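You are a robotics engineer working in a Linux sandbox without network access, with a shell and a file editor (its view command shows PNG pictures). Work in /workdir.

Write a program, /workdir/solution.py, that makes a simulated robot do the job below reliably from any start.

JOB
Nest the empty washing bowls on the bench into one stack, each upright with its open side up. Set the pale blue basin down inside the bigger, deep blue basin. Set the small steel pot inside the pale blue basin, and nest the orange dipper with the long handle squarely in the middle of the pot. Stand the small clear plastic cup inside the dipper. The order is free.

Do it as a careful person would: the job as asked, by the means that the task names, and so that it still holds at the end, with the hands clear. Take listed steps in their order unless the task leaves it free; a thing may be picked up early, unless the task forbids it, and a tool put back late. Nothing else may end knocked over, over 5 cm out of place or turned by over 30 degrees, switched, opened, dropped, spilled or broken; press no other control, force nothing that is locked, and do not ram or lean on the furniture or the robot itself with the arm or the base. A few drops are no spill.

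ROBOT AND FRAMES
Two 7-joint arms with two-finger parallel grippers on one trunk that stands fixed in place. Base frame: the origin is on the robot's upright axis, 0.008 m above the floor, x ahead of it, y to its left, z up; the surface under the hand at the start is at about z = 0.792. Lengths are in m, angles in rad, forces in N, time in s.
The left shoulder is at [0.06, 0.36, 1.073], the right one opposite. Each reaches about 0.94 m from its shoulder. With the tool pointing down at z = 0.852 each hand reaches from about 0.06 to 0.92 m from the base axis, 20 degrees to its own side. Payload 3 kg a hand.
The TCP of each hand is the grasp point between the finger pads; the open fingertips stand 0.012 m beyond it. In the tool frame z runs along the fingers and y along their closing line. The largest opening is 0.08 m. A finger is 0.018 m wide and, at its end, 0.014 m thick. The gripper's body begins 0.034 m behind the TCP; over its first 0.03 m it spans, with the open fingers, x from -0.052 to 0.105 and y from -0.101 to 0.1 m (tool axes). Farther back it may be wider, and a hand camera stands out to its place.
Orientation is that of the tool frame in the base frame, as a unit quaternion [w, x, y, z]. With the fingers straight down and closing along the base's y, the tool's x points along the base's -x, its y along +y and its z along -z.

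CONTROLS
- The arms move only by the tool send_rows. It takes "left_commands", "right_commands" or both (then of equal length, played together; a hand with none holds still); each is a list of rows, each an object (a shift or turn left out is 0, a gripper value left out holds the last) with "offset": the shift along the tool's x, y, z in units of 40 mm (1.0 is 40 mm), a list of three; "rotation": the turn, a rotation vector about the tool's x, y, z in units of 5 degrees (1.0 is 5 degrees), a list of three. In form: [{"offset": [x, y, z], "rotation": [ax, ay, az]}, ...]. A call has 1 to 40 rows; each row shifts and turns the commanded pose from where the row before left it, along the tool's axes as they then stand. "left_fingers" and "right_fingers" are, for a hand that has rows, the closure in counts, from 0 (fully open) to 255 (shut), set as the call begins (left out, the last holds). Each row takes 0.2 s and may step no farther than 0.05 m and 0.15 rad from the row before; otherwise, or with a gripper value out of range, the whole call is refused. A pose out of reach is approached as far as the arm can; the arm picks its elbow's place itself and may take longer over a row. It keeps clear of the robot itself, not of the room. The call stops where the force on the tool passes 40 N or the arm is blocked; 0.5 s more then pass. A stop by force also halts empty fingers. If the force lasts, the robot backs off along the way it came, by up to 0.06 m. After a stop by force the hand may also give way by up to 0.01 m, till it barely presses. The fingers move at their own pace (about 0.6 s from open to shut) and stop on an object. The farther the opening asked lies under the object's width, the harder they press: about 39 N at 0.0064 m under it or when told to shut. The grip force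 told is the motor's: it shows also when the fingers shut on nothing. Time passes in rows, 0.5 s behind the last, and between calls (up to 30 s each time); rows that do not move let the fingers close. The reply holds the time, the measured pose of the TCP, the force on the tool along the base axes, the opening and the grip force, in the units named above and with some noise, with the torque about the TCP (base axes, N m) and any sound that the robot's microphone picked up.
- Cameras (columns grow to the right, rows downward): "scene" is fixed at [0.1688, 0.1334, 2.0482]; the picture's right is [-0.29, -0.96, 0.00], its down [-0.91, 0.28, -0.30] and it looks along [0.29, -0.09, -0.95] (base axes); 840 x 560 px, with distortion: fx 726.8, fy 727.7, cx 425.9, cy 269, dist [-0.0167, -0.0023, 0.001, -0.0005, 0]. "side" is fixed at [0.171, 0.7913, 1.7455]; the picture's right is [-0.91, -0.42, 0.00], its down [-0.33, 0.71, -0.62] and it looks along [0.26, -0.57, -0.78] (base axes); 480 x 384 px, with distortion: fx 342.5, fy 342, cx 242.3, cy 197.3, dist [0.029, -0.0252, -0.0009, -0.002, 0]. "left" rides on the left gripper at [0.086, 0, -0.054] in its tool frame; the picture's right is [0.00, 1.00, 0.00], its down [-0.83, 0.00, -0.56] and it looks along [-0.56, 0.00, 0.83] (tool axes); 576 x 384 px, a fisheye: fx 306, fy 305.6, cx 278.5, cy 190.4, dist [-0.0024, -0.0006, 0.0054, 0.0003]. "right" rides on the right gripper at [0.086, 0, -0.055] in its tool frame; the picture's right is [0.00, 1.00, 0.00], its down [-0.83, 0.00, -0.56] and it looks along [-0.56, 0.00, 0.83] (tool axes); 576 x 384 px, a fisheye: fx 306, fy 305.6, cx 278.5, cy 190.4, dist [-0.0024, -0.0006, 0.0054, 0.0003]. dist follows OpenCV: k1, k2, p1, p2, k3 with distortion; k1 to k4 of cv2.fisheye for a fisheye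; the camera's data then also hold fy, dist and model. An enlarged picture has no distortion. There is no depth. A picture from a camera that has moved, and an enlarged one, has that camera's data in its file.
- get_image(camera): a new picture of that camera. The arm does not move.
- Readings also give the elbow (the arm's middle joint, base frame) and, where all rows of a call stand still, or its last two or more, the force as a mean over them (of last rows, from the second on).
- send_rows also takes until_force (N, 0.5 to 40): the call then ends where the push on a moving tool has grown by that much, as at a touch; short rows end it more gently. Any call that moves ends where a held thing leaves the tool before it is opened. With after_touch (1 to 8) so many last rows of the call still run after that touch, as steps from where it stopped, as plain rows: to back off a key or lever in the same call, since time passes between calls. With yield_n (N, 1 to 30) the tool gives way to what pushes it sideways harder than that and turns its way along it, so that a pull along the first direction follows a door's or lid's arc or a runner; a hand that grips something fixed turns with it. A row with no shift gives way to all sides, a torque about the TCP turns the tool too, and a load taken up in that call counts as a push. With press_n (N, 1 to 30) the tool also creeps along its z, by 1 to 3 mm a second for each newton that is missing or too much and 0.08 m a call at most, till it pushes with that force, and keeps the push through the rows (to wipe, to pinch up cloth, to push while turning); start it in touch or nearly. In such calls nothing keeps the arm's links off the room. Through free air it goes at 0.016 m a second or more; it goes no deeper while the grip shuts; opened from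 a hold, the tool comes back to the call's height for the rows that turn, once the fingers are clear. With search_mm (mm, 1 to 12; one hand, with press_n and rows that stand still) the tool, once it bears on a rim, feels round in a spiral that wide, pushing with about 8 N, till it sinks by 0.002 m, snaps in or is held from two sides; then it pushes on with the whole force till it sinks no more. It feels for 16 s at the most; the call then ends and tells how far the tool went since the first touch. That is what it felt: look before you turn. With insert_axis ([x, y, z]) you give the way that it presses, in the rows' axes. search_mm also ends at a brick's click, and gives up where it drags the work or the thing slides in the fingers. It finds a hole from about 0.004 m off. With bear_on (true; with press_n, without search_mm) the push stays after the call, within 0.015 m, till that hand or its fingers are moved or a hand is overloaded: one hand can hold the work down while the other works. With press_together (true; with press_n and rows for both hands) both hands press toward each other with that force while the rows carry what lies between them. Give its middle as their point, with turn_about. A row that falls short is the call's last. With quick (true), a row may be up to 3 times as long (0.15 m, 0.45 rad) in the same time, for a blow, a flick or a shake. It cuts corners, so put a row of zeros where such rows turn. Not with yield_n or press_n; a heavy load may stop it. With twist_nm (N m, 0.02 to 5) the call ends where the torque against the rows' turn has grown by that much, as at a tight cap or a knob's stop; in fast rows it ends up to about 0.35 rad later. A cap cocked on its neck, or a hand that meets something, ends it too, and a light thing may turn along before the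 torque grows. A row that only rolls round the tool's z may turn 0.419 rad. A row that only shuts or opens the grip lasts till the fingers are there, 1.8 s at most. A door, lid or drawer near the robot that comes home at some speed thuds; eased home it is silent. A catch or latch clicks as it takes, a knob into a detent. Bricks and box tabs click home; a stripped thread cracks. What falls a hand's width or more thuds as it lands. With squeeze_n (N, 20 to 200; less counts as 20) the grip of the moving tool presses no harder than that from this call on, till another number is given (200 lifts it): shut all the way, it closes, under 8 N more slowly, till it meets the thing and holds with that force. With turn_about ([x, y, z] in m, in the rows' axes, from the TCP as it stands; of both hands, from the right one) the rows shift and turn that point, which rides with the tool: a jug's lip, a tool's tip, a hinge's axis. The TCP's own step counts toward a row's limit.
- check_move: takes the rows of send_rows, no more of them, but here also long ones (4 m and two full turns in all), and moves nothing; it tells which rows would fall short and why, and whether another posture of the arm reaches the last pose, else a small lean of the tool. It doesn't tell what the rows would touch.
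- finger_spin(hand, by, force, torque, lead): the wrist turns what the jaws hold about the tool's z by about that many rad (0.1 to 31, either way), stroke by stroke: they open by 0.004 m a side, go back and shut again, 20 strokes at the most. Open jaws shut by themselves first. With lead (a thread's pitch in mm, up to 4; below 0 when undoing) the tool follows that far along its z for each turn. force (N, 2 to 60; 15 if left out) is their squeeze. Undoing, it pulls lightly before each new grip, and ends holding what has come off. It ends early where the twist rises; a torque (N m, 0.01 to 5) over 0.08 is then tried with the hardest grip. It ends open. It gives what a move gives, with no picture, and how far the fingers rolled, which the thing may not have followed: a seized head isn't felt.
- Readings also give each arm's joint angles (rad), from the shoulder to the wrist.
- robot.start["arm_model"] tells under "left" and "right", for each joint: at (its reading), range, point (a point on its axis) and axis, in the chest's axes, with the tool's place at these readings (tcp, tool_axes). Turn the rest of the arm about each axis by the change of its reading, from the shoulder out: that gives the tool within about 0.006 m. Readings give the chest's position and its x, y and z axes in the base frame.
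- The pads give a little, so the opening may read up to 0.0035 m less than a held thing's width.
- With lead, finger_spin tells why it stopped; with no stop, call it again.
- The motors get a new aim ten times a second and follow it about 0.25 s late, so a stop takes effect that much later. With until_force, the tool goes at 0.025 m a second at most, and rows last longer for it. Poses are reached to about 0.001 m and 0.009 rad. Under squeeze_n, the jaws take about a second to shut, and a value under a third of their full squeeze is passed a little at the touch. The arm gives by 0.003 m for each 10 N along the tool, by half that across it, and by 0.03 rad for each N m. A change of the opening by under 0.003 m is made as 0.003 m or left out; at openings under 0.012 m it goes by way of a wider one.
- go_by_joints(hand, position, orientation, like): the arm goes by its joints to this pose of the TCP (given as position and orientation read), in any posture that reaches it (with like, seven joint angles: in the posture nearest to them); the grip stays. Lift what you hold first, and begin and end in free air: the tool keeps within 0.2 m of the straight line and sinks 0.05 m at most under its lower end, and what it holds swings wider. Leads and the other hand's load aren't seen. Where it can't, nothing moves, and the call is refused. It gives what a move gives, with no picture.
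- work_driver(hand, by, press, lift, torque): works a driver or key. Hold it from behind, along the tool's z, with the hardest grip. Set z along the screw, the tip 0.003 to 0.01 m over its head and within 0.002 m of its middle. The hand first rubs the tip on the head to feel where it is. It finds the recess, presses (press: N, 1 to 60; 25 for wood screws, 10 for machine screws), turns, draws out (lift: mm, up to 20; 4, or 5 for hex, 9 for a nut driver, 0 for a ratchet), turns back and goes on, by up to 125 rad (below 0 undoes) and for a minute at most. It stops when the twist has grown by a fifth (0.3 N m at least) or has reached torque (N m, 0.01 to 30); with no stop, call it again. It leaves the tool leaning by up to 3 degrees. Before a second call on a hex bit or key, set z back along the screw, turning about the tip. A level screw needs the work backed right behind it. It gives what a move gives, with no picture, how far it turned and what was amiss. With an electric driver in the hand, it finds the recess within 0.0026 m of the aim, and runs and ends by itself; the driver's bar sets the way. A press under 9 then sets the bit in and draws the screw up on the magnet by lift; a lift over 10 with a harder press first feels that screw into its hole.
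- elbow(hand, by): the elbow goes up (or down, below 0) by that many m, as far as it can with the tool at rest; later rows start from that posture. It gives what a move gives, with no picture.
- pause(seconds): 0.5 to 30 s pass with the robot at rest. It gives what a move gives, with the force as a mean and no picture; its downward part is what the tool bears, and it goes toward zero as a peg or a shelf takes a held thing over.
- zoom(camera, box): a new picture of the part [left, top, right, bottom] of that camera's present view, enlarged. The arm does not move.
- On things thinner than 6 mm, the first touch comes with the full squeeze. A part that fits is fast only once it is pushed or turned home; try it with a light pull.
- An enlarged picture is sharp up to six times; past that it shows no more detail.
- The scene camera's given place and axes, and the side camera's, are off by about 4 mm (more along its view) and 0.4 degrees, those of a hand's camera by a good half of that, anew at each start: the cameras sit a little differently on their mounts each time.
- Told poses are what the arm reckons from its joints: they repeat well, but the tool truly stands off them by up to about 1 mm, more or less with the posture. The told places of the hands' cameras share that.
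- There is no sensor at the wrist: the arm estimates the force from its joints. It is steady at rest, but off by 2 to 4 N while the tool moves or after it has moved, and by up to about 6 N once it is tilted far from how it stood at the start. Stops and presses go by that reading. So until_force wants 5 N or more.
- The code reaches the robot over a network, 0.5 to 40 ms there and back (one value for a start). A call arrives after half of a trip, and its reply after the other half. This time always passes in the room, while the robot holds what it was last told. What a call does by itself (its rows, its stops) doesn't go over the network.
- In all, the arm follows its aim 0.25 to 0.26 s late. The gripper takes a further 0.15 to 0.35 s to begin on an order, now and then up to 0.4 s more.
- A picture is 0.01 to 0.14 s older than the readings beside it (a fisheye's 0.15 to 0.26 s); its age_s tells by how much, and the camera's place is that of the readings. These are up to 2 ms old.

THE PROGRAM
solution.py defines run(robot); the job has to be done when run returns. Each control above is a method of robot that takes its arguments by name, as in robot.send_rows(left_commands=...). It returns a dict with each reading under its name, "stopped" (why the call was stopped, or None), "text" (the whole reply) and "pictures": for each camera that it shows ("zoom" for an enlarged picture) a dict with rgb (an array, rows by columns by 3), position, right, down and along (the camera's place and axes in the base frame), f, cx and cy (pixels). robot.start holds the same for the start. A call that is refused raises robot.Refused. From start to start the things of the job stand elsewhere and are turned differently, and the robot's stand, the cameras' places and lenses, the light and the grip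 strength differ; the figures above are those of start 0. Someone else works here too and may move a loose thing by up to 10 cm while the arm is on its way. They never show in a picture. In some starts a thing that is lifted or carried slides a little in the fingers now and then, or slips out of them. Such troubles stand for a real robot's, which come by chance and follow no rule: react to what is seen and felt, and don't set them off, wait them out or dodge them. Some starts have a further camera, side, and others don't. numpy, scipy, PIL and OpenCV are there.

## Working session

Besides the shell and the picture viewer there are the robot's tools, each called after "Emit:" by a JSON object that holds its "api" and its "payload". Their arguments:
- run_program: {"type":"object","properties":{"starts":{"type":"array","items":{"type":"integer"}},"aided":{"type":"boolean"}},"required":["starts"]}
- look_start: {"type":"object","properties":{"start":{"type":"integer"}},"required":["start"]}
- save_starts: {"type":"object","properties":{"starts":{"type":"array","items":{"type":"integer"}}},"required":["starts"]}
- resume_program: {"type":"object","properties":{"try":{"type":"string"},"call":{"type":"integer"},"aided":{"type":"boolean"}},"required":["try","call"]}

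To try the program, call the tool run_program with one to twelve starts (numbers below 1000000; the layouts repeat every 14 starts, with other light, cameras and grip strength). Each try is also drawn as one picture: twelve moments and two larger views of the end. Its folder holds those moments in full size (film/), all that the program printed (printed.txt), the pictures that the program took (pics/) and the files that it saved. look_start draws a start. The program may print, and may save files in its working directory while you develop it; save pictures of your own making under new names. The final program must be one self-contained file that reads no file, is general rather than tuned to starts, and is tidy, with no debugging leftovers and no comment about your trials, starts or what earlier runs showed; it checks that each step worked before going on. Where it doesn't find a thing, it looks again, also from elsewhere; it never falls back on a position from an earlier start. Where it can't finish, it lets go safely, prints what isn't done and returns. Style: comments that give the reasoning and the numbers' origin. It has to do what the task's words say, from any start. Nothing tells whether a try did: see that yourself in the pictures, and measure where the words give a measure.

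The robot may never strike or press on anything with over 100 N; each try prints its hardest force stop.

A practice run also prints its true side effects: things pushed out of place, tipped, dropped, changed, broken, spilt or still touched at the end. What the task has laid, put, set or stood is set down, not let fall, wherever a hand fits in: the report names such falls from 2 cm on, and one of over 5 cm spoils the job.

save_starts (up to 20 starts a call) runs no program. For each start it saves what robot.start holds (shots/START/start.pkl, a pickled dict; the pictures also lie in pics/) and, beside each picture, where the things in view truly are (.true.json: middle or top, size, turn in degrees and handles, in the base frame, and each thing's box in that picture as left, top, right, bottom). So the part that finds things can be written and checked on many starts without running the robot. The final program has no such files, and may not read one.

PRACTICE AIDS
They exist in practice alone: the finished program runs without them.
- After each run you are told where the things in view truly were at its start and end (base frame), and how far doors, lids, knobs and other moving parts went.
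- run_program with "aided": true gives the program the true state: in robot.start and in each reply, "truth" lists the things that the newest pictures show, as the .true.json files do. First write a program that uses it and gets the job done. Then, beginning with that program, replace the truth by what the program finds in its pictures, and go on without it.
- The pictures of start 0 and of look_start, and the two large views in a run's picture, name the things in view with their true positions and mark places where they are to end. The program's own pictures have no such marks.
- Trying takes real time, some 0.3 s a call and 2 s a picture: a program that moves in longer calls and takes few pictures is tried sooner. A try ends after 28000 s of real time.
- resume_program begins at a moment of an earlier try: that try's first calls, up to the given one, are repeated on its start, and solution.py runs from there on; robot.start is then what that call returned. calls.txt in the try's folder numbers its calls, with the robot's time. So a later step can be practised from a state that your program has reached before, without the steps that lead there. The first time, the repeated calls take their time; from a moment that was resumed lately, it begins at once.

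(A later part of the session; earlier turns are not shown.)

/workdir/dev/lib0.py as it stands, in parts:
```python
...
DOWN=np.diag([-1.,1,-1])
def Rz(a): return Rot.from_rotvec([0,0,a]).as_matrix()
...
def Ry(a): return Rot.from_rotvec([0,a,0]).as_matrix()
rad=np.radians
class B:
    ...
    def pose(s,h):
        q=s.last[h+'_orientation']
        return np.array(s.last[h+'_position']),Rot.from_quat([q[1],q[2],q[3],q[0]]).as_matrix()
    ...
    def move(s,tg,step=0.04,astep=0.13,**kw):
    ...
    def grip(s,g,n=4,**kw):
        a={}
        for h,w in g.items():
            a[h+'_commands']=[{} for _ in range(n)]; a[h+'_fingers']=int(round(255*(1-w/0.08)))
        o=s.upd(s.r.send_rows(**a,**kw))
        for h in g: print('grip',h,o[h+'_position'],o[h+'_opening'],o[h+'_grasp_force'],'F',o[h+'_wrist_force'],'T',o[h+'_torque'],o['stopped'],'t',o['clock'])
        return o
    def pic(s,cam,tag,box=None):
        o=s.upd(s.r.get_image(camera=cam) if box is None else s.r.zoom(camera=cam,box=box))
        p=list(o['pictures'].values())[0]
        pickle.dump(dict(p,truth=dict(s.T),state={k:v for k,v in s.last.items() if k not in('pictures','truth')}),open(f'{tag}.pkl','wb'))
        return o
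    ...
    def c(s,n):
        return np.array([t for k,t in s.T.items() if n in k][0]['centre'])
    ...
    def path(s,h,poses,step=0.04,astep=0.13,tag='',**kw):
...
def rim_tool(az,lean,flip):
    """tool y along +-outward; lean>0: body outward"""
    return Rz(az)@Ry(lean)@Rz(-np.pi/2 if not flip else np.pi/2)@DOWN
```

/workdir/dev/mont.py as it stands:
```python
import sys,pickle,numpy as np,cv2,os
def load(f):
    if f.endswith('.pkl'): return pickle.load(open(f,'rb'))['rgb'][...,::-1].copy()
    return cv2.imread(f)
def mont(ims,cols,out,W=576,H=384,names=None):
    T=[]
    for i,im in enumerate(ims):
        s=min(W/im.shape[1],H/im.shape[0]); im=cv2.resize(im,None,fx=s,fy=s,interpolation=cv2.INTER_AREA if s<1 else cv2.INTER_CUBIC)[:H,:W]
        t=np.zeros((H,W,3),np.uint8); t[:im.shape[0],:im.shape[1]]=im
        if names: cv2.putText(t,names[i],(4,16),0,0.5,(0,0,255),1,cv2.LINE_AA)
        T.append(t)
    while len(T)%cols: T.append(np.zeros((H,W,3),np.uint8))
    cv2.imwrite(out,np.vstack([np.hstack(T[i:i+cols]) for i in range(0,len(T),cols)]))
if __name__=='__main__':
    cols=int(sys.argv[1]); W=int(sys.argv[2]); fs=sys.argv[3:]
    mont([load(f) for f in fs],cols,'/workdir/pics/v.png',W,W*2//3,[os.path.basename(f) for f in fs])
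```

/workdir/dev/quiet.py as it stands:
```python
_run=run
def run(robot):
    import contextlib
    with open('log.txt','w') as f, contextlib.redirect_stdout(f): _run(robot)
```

```bash
cd /workdir; for s in 7 8 9 2; do echo == $s; grep -A9 -m1 "^grip right" runs/006_start$s/log.txt | cut -c1-330; done; grep -h "stopped" runs/006_start5/log.txt | cut -c90-500 | sort | uniq | head -5; python dev/mont.py 4 400 runs/006_start{7,8,9,2}/pot_held.pkl
```

```text
== 7
grip right [0.4335, -0.34, 0.8661] 0.0097 33.4 F [2.0, 0.0, 4.0] T [-0.56, -0.07, -0.04] None t 40.5
   TRUE steel pot [0.407, -0.273, 0.828] -88.0 0 [0.802, 0.854]
 r [ 0.432 -0.34   1.055] err [ 0.7 -3.1 -1.8] 1.3 F [1.4, 0.9, 0.1] T [-0.12, 0.16, -0.09] op 0.0047 32.5  {'stops so far': '1, the hardest at 40 N'} t 43.0
   TRUE steel pot [0.405, -0.266, 0.828] -88.0 0 [0.802, 0.854]
 r [0.559 0.141 1.056] err [ 0.3  0.  -1.5] 0.5 F [1.3, 0.1, -0.6] T [-0.04, -0.02, 0.0] op 0.0047 33.1  {'stops so far': '1, the hardest at 40 N'} t 47.0
   TRUE steel pot [0.405, -0.266, 0.828] -88.0 0 [0.802, 0.854]
 r [0.558 0.141 1.084] err [-0.5 -0.1  0.6] 0.2 F [0.7, 1.8, -2.0] T [-0.28, 0.05, -0.2] op 0.0047 32.9  {'stops so far': '1, the hardest at 40 N'} t 47.9
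   TRUE steel pot [0.405, -0.266, 0.828] -88.0 0 [0.802, 0.854]
 r [0.558 0.141 1.052] err [-0.5  0.1 -0.6] 0.2 F [0.8, -1.0, -1.9] T [0.2, 0.06, 0.11] op 0.0047 32.9  {'stops so far': '1, the hardest at 40 N'} t 50.7
   TRUE steel pot [0.405, -0.266, 0.828] -88.0 0 [0.802, 0.854]
== 8
grip right [0.41, -0.1345, 0.8418] 0.0055 33.8 F [2.0, -0.4, 1.2] T [0.33, 0.09, -0.22] None t 41.3
   TRUE steel pot [0.384, -0.075, 0.823] -86.0 0 [0.796, 0.849]
 r [ 0.409 -0.135  1.052] err [-0.1 -0.3  0.3] 0.3 F [0.6, 0.5, 0.3] T [0.02, -0.07, -0.04] op 0.0 26.5 stopped in row 11 (right hand): the held thing left the tool; the commanded pose is now the measured one {'heard': 'thud', 'stopped in row 11 (right hand)': 'the held thing left the tool; the commanded pose is now the measured
   TRUE steel pot [0.443, -0.197, 0.827] -95.0 4 [0.796, 0.859]
 r [0.581 0.257 1.052] err [-44.3 -98.7  -0.7] 12.1 F [0.1, 0.0, -0.1] T [0.13, -0.01, -0.17] op 0.0 26.7   t 47.9
   TRUE steel pot [0.429, -0.193, 0.823] -137.0 0 [0.796, 0.849]
 r [0.581 0.257 1.052] err [-44.2 -98.8 -14.8] 12.1 F [0.4, 0.0, -0.1] T [0.13, 0.03, -0.15] op 0.0 26.3   t 48.6
   TRUE steel pot [0.429, -0.193, 0.823] -137.0 0 [0.796, 0.849]
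 r [0.58  0.258 1.051] err [-45.  -97.3  13.9] 11.5 F [0.1, 0.6, 0.4] T [0.06, -0.03, -0.11] op 0.0 26.6   t 49.6
   TRUE steel pot [0.429, -0.193, 0.823] -137.0 0 [0.796, 0.849]
== 9
grip right [0.3594, -0.1285, 0.8584] 0.0041 36.9 F [-0.3, -0.5, 2.0] T [0.02, 0.04, 0.12] None t 43.0
   TRUE steel pot [0.338, -0.066, 0.825] -6.0 0 [0.799, 0.851]
 r [ 0.356 -0.132  1.053] err [-0.2 -0.6 -0.6] 0.5 F [0.1, 1.1, -4.0] T [-0.3, -0.05, 0.08] op 0.0024 37.4  {'stops so far': '1, the hardest at 50 N'} t 45.5
   TRUE steel pot [0.343, -0.096, 0.984] 0.0 39 [0.907, 1.06]
 r [0.493 0.111 1.055] err [ -85.4 -156.4    1.3] 23.5 F [1.9, 0.0, -0.2] T [-0.23, 0.28, 0.09] op 0.0 27.1 stopped in row 10 (right hand): the held thing left the tool; the commanded pose is now the measured one {'heard': 'thud', 'stops so far': '1, the hardest at 50 N', 'stopped in row 10 (right hand)': 'the held thing left th
   TRUE steel pot [0.439, 0.011, 0.835] -20.0 10 [0.796, 0.874]
 r [0.579 0.267 0.919] err [ 0.6 -0.9 -0. ] 0.2 F [0.7, -0.3, 0.0] T [-0.19, 0.0, 0.07] op 0.0 26.7  {'stops so far': '1, the hardest at 50 N'} t 51.0
   TRUE steel pot [0.445, -0.008, 0.825] 27.0 0 [0.799, 0.851]
 r [0.578 0.268 0.889] err [-0.3  0.5 -0.4] 0.3 F [0.6, -0.6, 2.1] T [-0.08, 0.07, 0.17] op 0.0 26.4  {'stops so far': '1, the hardest at 50 N'} t 53.7
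   TRUE steel pot [0.445, -0.008, 0.825] 27.0 0 [0.799, 0.851]
== 2
grip right [0.4364, -0.1767, 0.8408] 0.0046 34.1 F [1.7, -1.3, 0.6] T [0.35, 0.18, 0.06] None t 41.3
   TRUE steel pot [0.413, -0.118, 0.822] -83.0 0 [0.796, 0.849]
 r [ 0.435 -0.177  1.052] err [-1.   0.2  0.9] 0.7 F [0.2, 0.1, -4.1] T [-0.06, 0.09, 0.01] op 0.0044 34.4   t 44.0
   TRUE steel pot [0.412, -0.119, 1.031] -83.0 2 [1.002, 1.06]
 r [0.549 0.208 1.053] err [-2.1  0.4  2. ] 0.5 F [-0.4, -0.2, -3.0] T [-0.04, -0.02, -0.02] op 0.0044 34.0   t 47.4
   TRUE steel pot [0.589, 0.257, 1.03] -144.0 4 [0.998, 1.062]
 r [0.551 0.208 0.869] err [-0.5 -0.   0.7] 0.2 F [1.3, -1.6, -1.2] T [0.02, 0.21, 0.09] op 0.0044 34.5   t 49.9
   TRUE steel pot [0.591, 0.256, 0.846] -144.0 4 [0.814, 0.879]
 r [0.552 0.208 0.847] err [ 0.7 -0.   8.7] 0.3 F [0.4, 0.0, 0.1] T [-0.03, 0.12, 0.05] op 0.0036 33.9 stopped in row 10 (right hand): the force on the tool changed by as much as was asked; the commanded pose now lies on the row's line, as far along as the tool got {'stopped in row 10 (right hand)': "the force on the tool change
   TRUE steel pot [0.593, 0.257, 0.83] -144.0 0 [0.804, 0.856]
 0.0796 0.2 stopped in row 4 (left hand): the force on the tool passed its limit at 48 N (the readings are from after the stop); the commanded pose is now the measured one {'stops so far': '2, the hardest at 68 N', 'stopped in row 4 (left hand)': 'the force on the tool passed its limit at 48 N (the readings are from after the stop); the commanded pose is now the measured one'} t 91.8
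] op 0.0796 0.0 stopped in row 12 (left hand): the force on the tool passed its limit at 68 N (the readings are from after the stop); the commanded pose is now the measured one {'stops so far': '1, the hardest at 68 N', 'stopped in row 12 (left hand)': 'the force on the tool passed its limit at 68 N (the readings are from after the stop); the commanded pose is now the measured one'} t 90.5
op 0.0039 30.6 stopped in row 8 (right hand): the force on the tool changed by as much as was asked; the commanded pose now lies on the row's line, as far along as the tool got {'stopped in row 8 (right hand)': "the force on the tool changed by as much as was asked; the commanded pose now lies on the row's line, as far along as the tool got"} t 77.9
p 0.0059 30.8 stopped in row 10 (right hand): the force on the tool changed by as much as was asked; the commanded pose now lies on the row's line, as far along as the tool got {'stopped in row 10 (right hand)': "the force on the tool changed by as much as was asked; the commanded pose now lies on the row's line, as far along as the tool got"} t 53.6
```

View /workdir/pics/v.png

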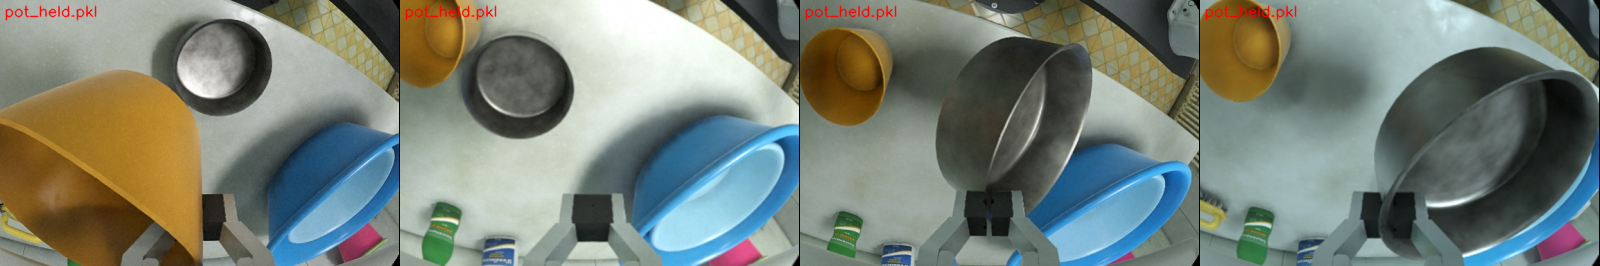

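```bash
cd /workdir; cat > dev/e5.py <<'EOF'
Z=np.array([0,0,1.])
def run(robot):
    b=B(robot)
    z=[t for t in robot.start['truth'] if 'big' in t['name']][0]['foot_top_z'][0]
    def T(n): return [t for k,t in b.T.items() if n in k][0]
    def foot(n):
        t=T(n); c=np.array(t['centre']); c[2]-=t['size'][2]/2
        if n=='dipper': c-=0.055*Rz(rad(t['yaw']))[:,0]
        return c
    b.path('left',[([0.35,0.6,1.2],DOWN)]); b.r.get_image(camera='scene')
    def trial(h,n,az,lean,flip,r,zz,op):
        u=Rz(az)[:,0]; R=rim_tool(az,rad(lean),flip)
        g=foot(n)+u*r+Z*zz
        b.path(h,[([*(g-R[:,2]*0.05)[:2],z+0.22],R),(g-R[:,2]*0.06,R)],**{h+'_fingers':int(255*(1-op/0.08))})
        g=foot(n)+u*r+Z*zz
        b.path(h,[(g-R[:,2]*0.06,R),(g,R)],step=0.02)
        b.grip({h:0},n=4); out=[]
        def rec():
            p,Rm=b.pose(h); out.append((T(n)['tilt'],round(b.last[h+'_opening']*1000,1),int(round((T(n)['centre'][2]-p[2])*1000)),int(b.last[h+'_grasp_force'])))
        rec()
        for d in ([0,0,.03],[0,0,.06],[-.02,0,.06],[0,0,.06],[0,0,.03]):
            b.path(h,[(g+d,R)],step=0.02); rec()
        print('RES',n,lean,zz,out,b.last[h+'_wrist_force'][2])
        b.path(h,[(g,R)],step=0.01); b.grip({h:op}); b.path(h,[(g+Z*0.1,R)])
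    for lean,zz in [(9,.036),(5,.032),(5,.038),(9,.045),(5,.028)]:
        trial('right','pot',rad(-160),lean,True,0.066,zz,0.035)
EOF
cat dev/lib0.py dev/e5.py dev/quiet.py > solution.py
```

```text
(no output)
```

Emit:
{"api": "run_program", "payload": {"starts": [8,9,2], "aided": true}}

```text
start 8: the program ran to its end; ended at 77 s after 57 calls; force stops 4, the hardest at 82 N; side effects: none; picture: runs/007_start8/film.png
truly, at the start (base frame, m): pale blue basin middle [0.61, -0.215, 0.862], turned -88.0 degrees; big blue basin middle [0.567, 0.254, 0.885], turned -88.0 degrees; steel pot middle [0.386, -0.072, 0.823], turned -88.0 degrees; orange water dipper middle [0.394, -0.355, 0.843], turned -88.0 degrees; clear dosing cup middle [0.49, 0.669, 0.832], turned 25.0 degrees
truly, at the end (base frame, m): pale blue basin middle [0.61, -0.215, 0.862], turned -88.0 degrees; big blue basin middle [0.567, 0.254, 0.885], turned -88.0 degrees; steel pot middle [0.402, -0.025, 0.823], turned -98.0 degrees; orange water dipper middle [0.394, -0.355, 0.843], turned -88.0 degrees; clear dosing cup middle [0.49, 0.669, 0.832], turned 25.0 degrees; green bench drawer middle [0.481, -0.063, 0.665], slid to 0.0 (shut 0.0, open 0.33)
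truly, parts that move: green bench drawer slides from 0 (shut) to 330 (open) mm: 0 at the start, 0 to 0 on the way, 0 at the end

start 9: the program ran to its end; ended at 80 s after 57 calls; force stops 0; side effects: none; picture: runs/007_start9/film.png
truly, at the start (base frame, m): pale blue basin middle [0.609, -0.208, 0.865], turned -91.0 degrees; big blue basin middle [0.587, 0.262, 0.888], turned -91.0 degrees; steel pot middle [0.333, -0.068, 0.825], turned -1.0 degrees; orange water dipper middle [0.387, -0.338, 0.845], turned -91.0 degrees; clear dosing cup middle [0.426, 0.679, 0.834], turned -127.0 degrees; green spout cap middle [0.829, -0.342, 1.03], turned -101.0 degrees; conditioner bottle middle [0.891, 0.189, 1.559], turned -92.0 degrees
truly, at the end (base frame, m): pale blue basin middle [0.609, -0.208, 0.865], turned -91.0 degrees; big blue basin middle [0.587, 0.262, 0.888], turned -91.0 degrees; steel pot middle [0.32, -0.065, 0.825], turned 7.0 degrees; orange water dipper middle [0.387, -0.338, 0.845], turned -91.0 degrees; clear dosing cup middle [0.426, 0.679, 0.834], turned -127.0 degrees; green bench drawer middle [0.487, -0.068, 0.668], slid to 0.0 (shut 0.0, open 0.33)
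truly, parts that move: green bench drawer slides from 0 (shut) to 330 (open) mm: 0 at the start, 0 to 0 on the way, 0 at the end

start 2: the program ran to its end; ended at 76 s after 57 calls; force stops 0; side effects: none; picture: runs/007_start2/film.png
truly, at the start (base frame, m): pale blue basin middle [0.646, -0.243, 0.862], turned -85.0 degrees; big blue basin middle [0.573, 0.222, 0.885], turned -85.0 degrees; steel pot middle [0.413, -0.114, 0.822], turned -85.0 degrees; orange water dipper middle [0.44, -0.397, 0.842], turned -85.0 degrees; clear dosing cup middle [0.471, 0.654, 0.831], turned 90.0 degrees; toilet roll middle [0.916, 0.201, 1.504], turned -96.0 degrees; green spout cap middle [0.88, -0.352, 1.027], turned -95.0 degrees; conditioner bottle middle [0.869, 0.337, 1.554], turned -86.0 degrees; toilet roll middle [0.927, 0.07, 1.504], turned -85.0 degrees
truly, at the end (base frame, m): pale blue basin middle [0.646, -0.243, 0.862], turned -85.0 degrees; big blue basin middle [0.573, 0.222, 0.885], turned -85.0 degrees; steel pot middle [0.412, -0.128, 0.822], turned -95.0 degrees; orange water dipper middle [0.44, -0.397, 0.842], turned -85.0 degrees; clear dosing cup middle [0.471, 0.654, 0.831], turned 90.0 degrees; green bench drawer middle [0.495, 0.037, 0.665], slid to 0.0 (shut 0.0, open 0.33)
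truly, parts that move: green bench drawer slides from 0 (shut) to 330 (open) mm: 0 at the start, 0 to 0 on the way, 0 at the end; yellow bench drawer slides from 0 (shut) to 330 (open) mm: 0 at the start, 0 to 0 on the way, 0 at the end
```

```bash
cd /workdir; grep RES runs/007_*/log.txt | cut -c10-
```

```text
start2/log.txt:RES pot 9 0.036 [(6, 4.8, -3, 34), (7, 4.8, -3, 34), (7, 4.8, -3, 34), (7, 4.8, -3, 33), (7, 4.8, -2, 34), (7, 4.8, -3, 33)] -1.1
start2/log.txt:RES pot 5 0.032 [(2, 4.8, -4, 33), (2, 4.8, -4, 34), (3, 4.8, -2, 33), (3, 4.8, -3, 34), (2, 4.8, -3, 33), (3, 4.8, -3, 34)] -1.2
start2/log.txt:RES pot 5 0.038 [(2, 4.8, -8, 33), (2, 4.6, -8, 33), (3, 4.6, -8, 34), (2, 4.6, -8, 34), (3, 4.6, -8, 33), (3, 4.8, -9, 34)] -1.6
start2/log.txt:RES pot 9 0.045 [(0, 6.0, -18, 33), (1, 6.0, -19, 33), (2, 5.4, -15, 33), (2, 5.2, -16, 34), (2, 5.2, -16, 33), (2, 5.2, -16, 34)] -0.5
start2/log.txt:RES pot 5 0.028 [(3, 3.0, 1, 34), (2, 2.8, 0, 34), (3, 2.8, 1, 34), (3, 2.8, 1, 33), (3, 2.8, 1, 33), (3, 2.8, 1, 34)] -0.2
start8/log.txt:RES pot 9 0.036 [(6, 4.2, -4, 34), (7, 4.6, -33, 33), (7, 4.6, -33, 33), (7, 4.6, -34, 33), (8, 4.6, -34, 34), (7, 4.6, -34, 34)] -1.7
start8/log.txt:RES pot 5 0.032 [(0, 0.0, -38, 23), (0, 0.0, -38, 23), (0, 0.0, -62, 24), (0, 0.0, -66, 23), (0, 0.0, -66, 24), (0, 0.4, -38, 0)] 0.5
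start8/log.txt:RES pot 5 0.038 [(3, 2.9, -10, 33), (3, 2.9, -9, 34), (32, 14.7, -46, 0), (3, 2.9, -11, 33), (3, 2.9, -11, 33), (3, 2.9, -12, 33)] -1.9
start8/log.txt:RES pot 9 0.045 [(0, 4.6, -19, 34), (2, 4.6, -21, 34), (5, 4.4, -28, 34), (5, 4.4, -27, 33), (5, 4.4, -28, 33), (5, 4.4, -29, 34)] -1.9
start8/log.txt:RES pot 5 0.028 [(3, 2.9, 0, 33), (3, 2.9, 1, 34), (3, 2.9, 0, 33), (3, 2.9, 1, 33), (3, 2.9, 0, 33), (3, 2.9, 0, 33)] -3.3
start9/log.txt:RES pot 9 0.036 [(6, 4.1, -4, 36), (7, 3.7, -3, 37), (7, 3.7, -3, 37), (7, 3.7, -3, 37), (7, 3.7, -3, 37), (7, 3.7, -3, 36)] -3.1
start9/log.txt:RES pot 5 0.032 [(2, 3.1, -4, 36), (3, 3.1, -3, 37), (3, 3.1, -3, 36), (3, 3.1, -3, 36), (3, 3.1, -4, 37), (3, 3.1, -3, 36)] -1.9
start9/log.txt:RES pot 5 0.038 [(3, 3.1, -9, 36), (3, 3.1, -9, 37), (3, 3.1, -8, 36), (3, 3.1, -9, 36), (3, 3.1, -9, 37), (3, 3.1, -9, 36)] -2.3
start9/log.txt:RES pot 9 0.045 [(0, 4.4, -18, 36), (1, 4.1, -19, 36), (1, 4.1, -18, 37), (0, 4.1, -18, 37), (1, 4.1, -19, 37), (0, 4.1, -18, 36)] -2.0
start9/log.txt:RES pot 5 0.028 [(3, 3.1, 1, 36), (3, 3.1, 1, 37), (3, 3.1, 1, 36), (3, 3.1, 1, 37), (3, 3.1, 1, 37), (3, 3.1, 1, 37)] -2.6
```

```bash
cd /workdir; sed -n '2,33p' runs/007_start8/log.txt | cut -c1-200 | sed 's/T \[[^]]*\]//'
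```

```text
 r [ 0.315 -0.098  0.892] err [-0.1 -0.3 -0.3] 0.1 F [0.5, 0.5, 1.0]  op 0.035 0.1   t 7.2
 r [ 0.323 -0.094  0.833] err [-0.7  0.8  0.1] 0.3 F [0.6, -0.4, 0.8]  op 0.035 0.1   t 8.9
grip right [0.3233, -0.0939, 0.8331] 0.0042 34.1 F [0.5, -0.4, 0.2]  None t 10.8
 r [ 0.324 -0.096  0.863] err [ 0.3 -0.9  0. ] 0.2 F [0.7, 0.5, -3.1]  op 0.0046 33.7   t 12.1
 r [ 0.324 -0.094  0.893] err [0.  0.1 0.3] 0.2 F [-0.1, -0.4, -2.5]  op 0.0046 33.9   t 13.1
 r [ 0.304 -0.094  0.893] err [ 0.2  0.7 -0.3] 0.3 F [0.9, -0.6, -2.3]  op 0.0046 33.7   t 14.0
 r [ 0.324 -0.095  0.894] err [-0.5 -0.6  0.7] 0.4 F [-1.1, -0.3, -1.7]  op 0.0046 34.6   t 14.7
 r [ 0.324 -0.094  0.863] err [ 0.2  0.3 -0.3] 0.3 F [-0.2, 0.3, -1.7]  op 0.0046 34.0   t 15.8
RES pot 9 0.036 [(6, 4.2, -4, 34), (7, 4.6, -33, 33), (7, 4.6, -33, 33), (7, 4.6, -34, 33), (8, 4.6, -34, 34), (7, 4.6, -34, 34)] -1.7
 r [ 0.326 -0.092  0.846] err [ 2.3  2.2 12.8] 1.1 F [-0.6, -0.3, 0.6]  op 0.0044 33.6 stopped in row 3 (right hand): the force on the tool passed its limit at 46 N (the readings 
grip right [0.3264, -0.0926, 0.8447] 0.0354 0.1 F [0.6, -0.1, 0.3]  None t 18.8
 r [ 0.325 -0.095  0.933] err [ 0.7 -0.1  0.2] 0.2 F [0.1, 1.7, -0.3]  op 0.0354 0.0  {'stops so far': '1, the hardest at 46 N'} t 20.4
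 r [ 0.321 -0.098  0.889] err [0.  0.2 0.5] 0.2 F [1.3, 0.6, 0.9]  op 0.0354 0.0  {'stops so far': '1, the hardest at 46 N'} t 22.3
 r [ 0.346 -0.061  0.859] err [-1.5 -1.1 30.1] 0.2 F [-1.3, -0.9, 3.9]  op 0.0354 0.1 stopped in row 7 (right hand): the force on the tool passed its limit at 82 N (the readings ar
grip right [0.3458, -0.0603, 0.8607] 0.0 23.7 F [-1.0, 0.3, 5.7]  None t 26.9
 r [ 0.346 -0.06   0.861] err [-0.6 -0.1  1.6] 0.1 F [-4.2, -2.6, 12.1]  op 0.0 23.6  {'stops so far': '2, the hardest at 82 N'} t 27.6
 r [ 0.346 -0.06   0.885] err [-0.7 -0.1 -3.6] 0.2 F [0.0, 0.3, -1.0]  op 0.0 24.2  {'stops so far': '2, the hardest at 82 N'} t 28.5
 r [ 0.328 -0.06   0.889] err [ 1.  -0.1  0. ] 0.5 F [1.0, 0.4, 0.1]  op 0.0 23.6  {'stops so far': '2, the hardest at 82 N'} t 29.2
 r [ 0.346 -0.059  0.889] err [-0.5  0.7  0.4] 0.3 F [-0.1, 0.8, 0.6]  op 0.0 24.0  {'stops so far': '2, the hardest at 82 N'} t 29.9
 r [ 0.348 -0.06   0.86 ] err [ 0.5 -0.3  1.5] 0.5 F [0.2, -0.3, 0.5]  op 0.0004 0.0 stopped in row 2 (right hand): the force on the tool passed its limit at 40 N (the readings ar
RES pot 5 0.032 [(0, 0.0, -38, 23), (0, 0.0, -38, 23), (0, 0.0, -62, 24), (0, 0.0, -66, 23), (0, 0.0, -66, 24), (0, 0.4, -38, 0)] 0.5
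 r [ 0.348 -0.059  0.861] err [ 1.2  0.2 31.6] 0.6 F [-1.0, 0.4, 0.9]  op 0.0 0.6 stopped in row 3 (right hand): the force on the tool passed its limit at 52 N (the readings are 
grip right [0.3482, -0.0595, 0.8606] 0.0352 0.0 F [-1.0, -0.1, -0.8]  None t 33.8
 r [ 0.348 -0.06   0.929] err [ 0.5 -0.6  0. ] 0.3 F [0.5, 0.7, -0.9]  op 0.0352 0.1  {'stops so far': '4, the hardest at 82 N'} t 34.9
 r [ 0.341 -0.05   0.894] err [ 0.1  0.5 -0.5] 0.3 F [0.6, 0.7, 1.4]  op 0.0352 0.1  {'stops so far': '4, the hardest at 82 N'} t 36.9
 r [ 0.346 -0.049  0.834] err [-0.1 -0.3 -0.6] 0.1 F [-0.1, 0.6, 1.1]  op 0.0352 0.1  {'stops so far': '4, the hardest at 82 N'} t 38.4
grip right [0.3454, -0.0486, 0.8345] 0.0029 33.8 F [-0.1, 1.0, 0.9]  None t 40.1
 r [ 0.345 -0.048  0.866] err [-0.7  0.2  0.5] 0.3 F [0.1, 0.5, -2.4]  op 0.0029 34.3  {'stops so far': '4, the hardest at 82 N'} t 41.0
 r [ 0.346 -0.048  0.895] err [ 0.4  0.1 -0.2] 0.2 F [0.1, -0.2, -0.4]  op 0.0147 0.6  {'stops so far': '4, the hardest at 82 N'} t 41.9
 r [ 0.326 -0.049  0.895] err [ 0.4 -0.6  0.1] 0.5 F [1.3, -0.3, -2.3]  op 0.0029 33.7  {'stops so far': '4, the hardest at 82 N'} t 42.8
 r [ 0.345 -0.048  0.895] err [-0.7  0.8  0. ] 0.2 F [0.3, 0.3, -2.1]  op 0.0029 33.8  {'stops so far': '4, the hardest at 82 N'} t 43.5
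 r [ 0.346 -0.049  0.866] err [ 0.3 -0.6  0.6] 0.3 F [0.5, 0.4, -1.9]  op 0.0029 33.4  {'stops so far': '4, the hardest at 82 N'} t 44.4
```

```bash
cd /workdir
cat > dev/e6.py <<'EOF'
def run(robot):
    b=B(robot)
    R=DOWN@Ry(rad(25))
    for k,(yl,yr) in enumerate([(0.2,-0.45),(0.62,-0.05)]):
        b.move({'left':([0.475,yl,1.185],R),'right':([0.475,yr,1.185],R)})
        b.pic('left',f'sv_l{k}'); b.pic('right',f'sv_r{k}')
    o=robot.check_move(left_commands=[dict(offset=[0,-5,2],rotation=[0,0,10]),dict(offset=[0,-25,2],rotation=[0,0,30])]); print(o)
    o=robot.check_move(left_commands=[dict(offset=[0,-5,2],rotation=[0,0,10])]); print(o)
EOF
cat dev/lib0.py dev/e6.py dev/quiet.py > solution.py
```

```text
(no output)
```

Emit:
{"api": "run_program", "payload": {"starts": [99,101,102,103,106,107,109,110,111], "aided": true}}

```text
start 99: the program ran to its end; ended at 5 s after 8 calls; force stops 0; side effects: none; picture: runs/008_start99/film.png
truly, at the start (base frame, m): pale blue basin middle [0.65, -0.328, 0.868], turned -95.0 degrees; big blue basin middle [0.737, 0.19, 0.891], turned -4.0 degrees; steel pot middle [0.445, -0.158, 0.828], turned -95.0 degrees; orange water dipper middle [0.419, -0.44, 0.848], turned -95.0 degrees; clear dosing cup middle [0.64, 0.562, 0.837], turned 118.0 degrees
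truly, at the end (base frame, m): pale blue basin middle [0.65, -0.328, 0.868], turned -95.0 degrees; big blue basin middle [0.737, 0.19, 0.891], turned -4.0 degrees; steel pot middle [0.445, -0.158, 0.828], turned -95.0 degrees; orange water dipper middle [0.419, -0.44, 0.848], turned -95.0 degrees; clear dosing cup middle [0.64, 0.562, 0.837], turned 118.0 degrees

start 101: the program ran to its end; ended at 7 s after 8 calls; force stops 0; side effects: none; picture: runs/008_start101/film.png
truly, at the start (base frame, m): pale blue basin middle [0.65, -0.141, 0.856], turned -86.0 degrees; big blue basin middle [0.526, 0.369, 0.879], turned -1.0 degrees; steel pot middle [0.419, -0.008, 0.817], turned -86.0 degrees; orange water dipper middle [0.441, -0.291, 0.837], turned -86.0 degrees; clear dosing cup middle [0.304, 0.786, 0.826], turned 54.0 degrees; green spout cap middle [0.881, -0.253, 1.022], turned -96.0 degrees; body wash bottle middle [0.928, -0.187, 1.536], turned -85.0 degrees; body wash bottle middle [0.921, -0.099, 1.536], turned -84.0 degrees
truly, at the end (base frame, m): pale blue basin middle [0.65, -0.141, 0.856], turned -86.0 degrees; big blue basin middle [0.526, 0.369, 0.879], turned -1.0 degrees; steel pot middle [0.419, -0.008, 0.817], turned -86.0 degrees; orange water dipper middle [0.441, -0.291, 0.837], turned -86.0 degrees; clear dosing cup middle [0.304, 0.786, 0.826], turned 54.0 degrees; crumpled tissue middle [0.552, 0.774, 0.797], its own corners [[0.564, 0.721, 0.815], [0.548, 0.698, 0.791], [0.551, 0.848, 0.791], [0.558, 0.845, 0.817]], 29% lying open; crumpled tissue middle [0.645, 0.833, 0.826], its own corners [[0.66, 0.818, 0.791], [0.639, 0.77, 0.791], [0.592, 0.852, 0.873], [0.667, 0.909, 0.795]], 71% lying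 open

start 102: the program ran to its end; ended at 5 s after 8 calls; force stops 0; side effects: none; picture: runs/008_start102/film.png
truly, at the start (base frame, m): pale blue basin middle [0.597, -0.215, 0.858], turned -94.0 degrees; big blue basin middle [0.597, 0.256, 0.881], turned -94.0 degrees; steel pot middle [0.387, -0.051, 0.818], turned -94.0 degrees; orange water dipper middle [0.368, -0.543, 0.839], turned -136.0 degrees; clear dosing cup middle [0.489, 0.722, 0.828], turned 30.0 degrees; green spout cap middle [0.81, -0.359, 1.024], turned -104.0 degrees; body wash bottle middle [0.866, -0.284, 1.544], turned -92.0 degrees; body wash bottle middle [0.862, -0.372, 1.544], turned -94.0 degrees; conditioner bottle middle [0.895, 0.124, 1.548], turned -95.0 degrees; spray bottle trigger middle [0.929, -0.182, 1.018], turned to -0.0 degrees (shut 0.0, open 20.0); cream cleaner middle [0.903, 0.251, 1.562], turned -91.0 degrees; washing-up liquid middle [0.81, -0.359, 0.905], turned -104.0 degrees; toilet roll middle [0.91, -0.15, 1.499], turned -94.0 degrees; cream cleaner middle [0.854, -0.491, 1.562], turned -94.0 degrees; toilet roll middle [0.92, -0.018, 1.499], turned -105.0 degrees; cream cleaner middle [0.909, 0.35, 1.562], turned -98.0 degrees
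truly, at the end (base frame, m): pale blue basin middle [0.597, -0.215, 0.858], turned -94.0 degrees; big blue basin middle [0.597, 0.256, 0.881], turned -94.0 degrees; steel pot middle [0.387, -0.051, 0.818], turned -94.0 degrees; orange water dipper middle [0.368, -0.543, 0.839], turned -136.0 degrees; clear dosing cup middle [0.489, 0.722, 0.828], turned 30.0 degrees; crumpled tissue middle [0.624, 0.632, 0.799], its own corners [[0.628, 0.578, 0.817], [0.61, 0.558, 0.793], [0.634, 0.705, 0.793], [0.64, 0.702, 0.819]], 29% lying open; crumpled tissue middle [0.724, 0.677, 0.828], its own corners [[0.737, 0.66, 0.793], [0.709, 0.617, 0.793], [0.675, 0.704, 0.875], [0.756, 0.75, 0.796]], 71% lying open
truly, parts that move: spray bottle trigger turns from 0 (shut) to 20 (open) degrees: -0 at the start, -0 to -0 on the way, -0 at the end

start 103: the program ran to its end; ended at 6 s after 8 calls; force stops 0; side effects: none; picture: runs/008_start103/film.png
truly, at the start (base frame, m): pale blue basin middle [0.593, -0.323, 0.874], turned -96.0 degrees; big blue basin middle [0.615, 0.148, 0.897], turned -96.0 degrees; steel pot middle [0.391, -0.149, 0.834], turned -96.0 degrees; orange water dipper middle [0.359, -0.431, 0.854], turned -96.0 degrees; clear dosing cup middle [0.558, 0.479, 0.843], turned -52.0 degrees; green spout cap middle [0.799, -0.477, 1.039], turned -106.0 degrees
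truly, at the end (base frame, m): pale blue basin middle [0.593, -0.323, 0.874], turned -96.0 degrees; big blue basin middle [0.615, 0.148, 0.897], turned -96.0 degrees; steel pot middle [0.391, -0.149, 0.834], turned -96.0 degrees; orange water dipper middle [0.359, -0.431, 0.854], turned -96.0 degrees; clear dosing cup middle [0.558, 0.479, 0.843], turned -52.0 degrees; crumpled tissue middle [0.669, 0.595, 0.814], its own corners [[0.67, 0.541, 0.832], [0.651, 0.521, 0.808], [0.682, 0.668, 0.808], [0.688, 0.664, 0.834]], 29% lying open

start 106: the program ran to its end; ended at 5 s after 8 calls; force stops 0; side effects: none; picture: runs/008_start106/film.png
truly, at the start (base frame, m): pale blue basin middle [0.61, -0.215, 0.862], turned -88.0 degrees; big blue basin middle [0.567, 0.254, 0.885], turned -88.0 degrees; steel pot middle [0.386, -0.072, 0.823], turned -88.0 degrees; orange water dipper middle [0.394, -0.355, 0.843], turned -88.0 degrees; clear dosing cup middle [0.49, 0.669, 0.832], turned 25.0 degrees; green spout cap middle [0.835, -0.339, 1.028], turned -98.0 degrees
truly, at the end (base frame, m): pale blue basin middle [0.61, -0.215, 0.862], turned -88.0 degrees; big blue basin middle [0.567, 0.254, 0.885], turned -88.0 degrees; steel pot middle [0.386, -0.072, 0.823], turned -88.0 degrees; orange water dipper middle [0.394, -0.355, 0.843], turned -88.0 degrees; clear dosing cup middle [0.49, 0.669, 0.832], turned 25.0 degrees; crumpled tissue middle [0.557, 0.694, 0.803], its own corners [[0.566, 0.641, 0.821], [0.55, 0.619, 0.797], [0.56, 0.768, 0.797], [0.566, 0.765, 0.823]], 29% lying open; crumpled tissue middle [0.653, 0.748, 0.832], its own corners [[0.667, 0.732, 0.797], [0.643, 0.686, 0.797], [0.601, 0.77, 0.879],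 [0.678, 0.823, 0.801]], 71% lying open

start 107: the program ran to its end; ended at 6 s after 8 calls; force stops 0; side effects: none; picture: runs/008_start107/film.png
truly, at the start (base frame, m): pale blue basin middle [0.609, -0.208, 0.865], turned -91.0 degrees; big blue basin middle [0.587, 0.262, 0.888], turned -91.0 degrees; steel pot middle [0.333, -0.068, 0.825], turned -1.0 degrees; orange water dipper middle [0.387, -0.338, 0.845], turned -91.0 degrees; clear dosing cup middle [0.426, 0.679, 0.834], turned -127.0 degrees; green spout cap middle [0.829, -0.342, 1.03], turned -101.0 degrees
truly, at the end (base frame, m): pale blue basin middle [0.609, -0.208, 0.865], turned -91.0 degrees; big blue basin middle [0.587, 0.262, 0.888], turned -91.0 degrees; steel pot middle [0.333, -0.068, 0.825], turned -1.0 degrees; orange water dipper middle [0.387, -0.338, 0.845], turned -91.0 degrees; clear dosing cup middle [0.426, 0.679, 0.834], turned -127.0 degrees; crumpled tissue middle [0.597, 0.684, 0.805], its own corners [[0.604, 0.631, 0.823], [0.586, 0.609, 0.799], [0.603, 0.758, 0.799], [0.61, 0.755, 0.825]], 29% lying open; crumpled tissue middle [0.695, 0.734, 0.835], its own corners [[0.708, 0.718, 0.799], [0.683, 0.673, 0.799], [0.645, 0.758, 0.882], [0.724, 0.808, 0.803]], 71% lying open

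start 109: the program ran to its end; ended at 7 s after 8 calls; force stops 0; side effects: none; picture: runs/008_start109/film.png
truly, at the start (base frame, m): pale blue basin middle [0.656, -0.189, 0.864], turned -92.0 degrees; big blue basin middle [0.643, 0.282, 0.887], turned -92.0 degrees; steel pot middle [0.441, -0.031, 0.825], turned -92.0 degrees; orange water dipper middle [0.431, -0.314, 0.845], turned -92.0 degrees; clear dosing cup middle [0.576, 0.646, 0.834], turned -46.0 degrees; green spout cap middle [0.873, -0.327, 1.03], turned -102.0 degrees
truly, at the end (base frame, m): pale blue basin middle [0.656, -0.189, 0.864], turned -92.0 degrees; big blue basin middle [0.643, 0.282, 0.887], turned -92.0 degrees; steel pot middle [0.441, -0.031, 0.825], turned -92.0 degrees; orange water dipper middle [0.431, -0.314, 0.845], turned -92.0 degrees; clear dosing cup middle [0.576, 0.646, 0.834], turned -46.0 degrees; crumpled tissue middle [0.66, 0.663, 0.805], its own corners [[0.666, 0.609, 0.823], [0.648, 0.588, 0.799], [0.668, 0.736, 0.799], [0.674, 0.733, 0.825]], 29% lying open

start 110: the program ran to its end; ended at 5 s after 8 calls; force stops 0; side effects: none; picture: runs/008_start110/film.png
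truly, at the start (base frame, m): pale blue basin middle [0.613, -0.168, 0.872], turned -89.0 degrees; big blue basin middle [0.578, 0.301, 0.895], turned -89.0 degrees; steel pot middle [0.391, -0.021, 0.832], turned -89.0 degrees; orange water dipper middle [0.394, -0.304, 0.852], turned -89.0 degrees; clear dosing cup middle [0.473, 0.616, 0.841], turned 61.0 degrees; green spout cap middle [0.836, -0.296, 1.037], turned -99.0 degrees; conditioner bottle middle [0.884, 0.231, 1.558], turned -91.0 degrees
truly, at the end (base frame, m): pale blue basin middle [0.613, -0.168, 0.872], turned -89.0 degrees; big blue basin middle [0.578, 0.301, 0.895], turned -89.0 degrees; steel pot middle [0.391, -0.021, 0.832], turned -89.0 degrees; orange water dipper middle [0.394, -0.304, 0.852], turned -89.0 degrees; clear dosing cup middle [0.473, 0.616, 0.841], turned 61.0 degrees; crumpled tissue middle [0.576, 0.718, 0.812], its own corners [[0.584, 0.665, 0.83], [0.567, 0.643, 0.806], [0.58, 0.791, 0.806], [0.587, 0.788, 0.832]], 29% lying open; crumpled tissue middle [0.673, 0.77, 0.842], its own corners [[0.686, 0.754, 0.806], [0.662, 0.709, 0.806], [0.621, 0.793, 0.889], [0.699, 0.845, 0.81]], 71% lying open

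start 111: the program ran to its end; ended at 5 s after 8 calls; force stops 0; side effects: none; picture: runs/008_start111/film.png
truly, at the start (base frame, m): pale blue basin middle [0.593, -0.216, 0.865], turned -94.0 degrees; big blue basin middle [0.598, 0.255, 0.888], turned -94.0 degrees; steel pot middle [0.385, -0.05, 0.825], turned -94.0 degrees; orange water dipper middle [0.472, -0.502, 0.845], turned -21.0 degrees; clear dosing cup middle [0.429, 0.694, 0.834], turned -141.0 degrees; green spout cap middle [0.805, -0.362, 1.03], turned -104.0 degrees; body wash bottle middle [0.86, -0.323, 1.549], turned -94.0 degrees; washing-up liquid middle [0.805, -0.362, 0.911], turned -104.0 degrees; body wash bottle middle [0.865, -0.235, 1.549], turned -93.0 degrees; spray bottle trigger middle [0.926, -0.187, 1.024], turned to -0.0 degrees (shut 0.0, open 20.0)
truly, at the end (base frame, m): pale blue basin middle [0.593, -0.216, 0.865], turned -94.0 degrees; big blue basin middle [0.598, 0.255, 0.888], turned -94.0 degrees; steel pot middle [0.385, -0.05, 0.825], turned -94.0 degrees; orange water dipper middle [0.472, -0.502, 0.845], turned -21.0 degrees; clear dosing cup middle [0.429, 0.694, 0.834], turned -141.0 degrees; crumpled tissue middle [0.633, 0.683, 0.805], its own corners [[0.637, 0.629, 0.823], [0.618, 0.609, 0.799], [0.643, 0.756, 0.799], [0.65, 0.753, 0.825]], 29% lying open; crumpled tissue middle [0.734, 0.727, 0.835], its own corners [[0.746, 0.71, 0.799], [0.718, 0.667, 0.799], [0.685, 0.754, 0.882], [0.767, 0.799, 0.803]], 71% lying open
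truly, parts that move: spray bottle trigger turns from 0 (shut) to 20 (open) degrees: -0 at the start, -0 to -0 on the way, -0 at the end
```

```bash
cd /workdir; tail -2 runs/008_start99/log.txt | sed "s/'truth.*//" | cut -c1-1200;  python dev/mont.py 4 400 runs/008_start99/sv*.pkl runs/008_start1*/sv_l1.pkl
```

```text
{'stopped': None, 'text': "left hand would fall short: row 2 (row 2: the arm would meet the robot's body; short by 0.287 m and 0.75 rad; no clear posture reaches the last pose from here)", 'left hand would fall short': "row 2 (row 2: the arm would meet the robot's body; short by 0.287 m and 0.75 rad; no clear posture reaches the last pose from here)", 
{'stopped': None, 'text': 'every row is in reach', 'every row is in reach': '', 
```

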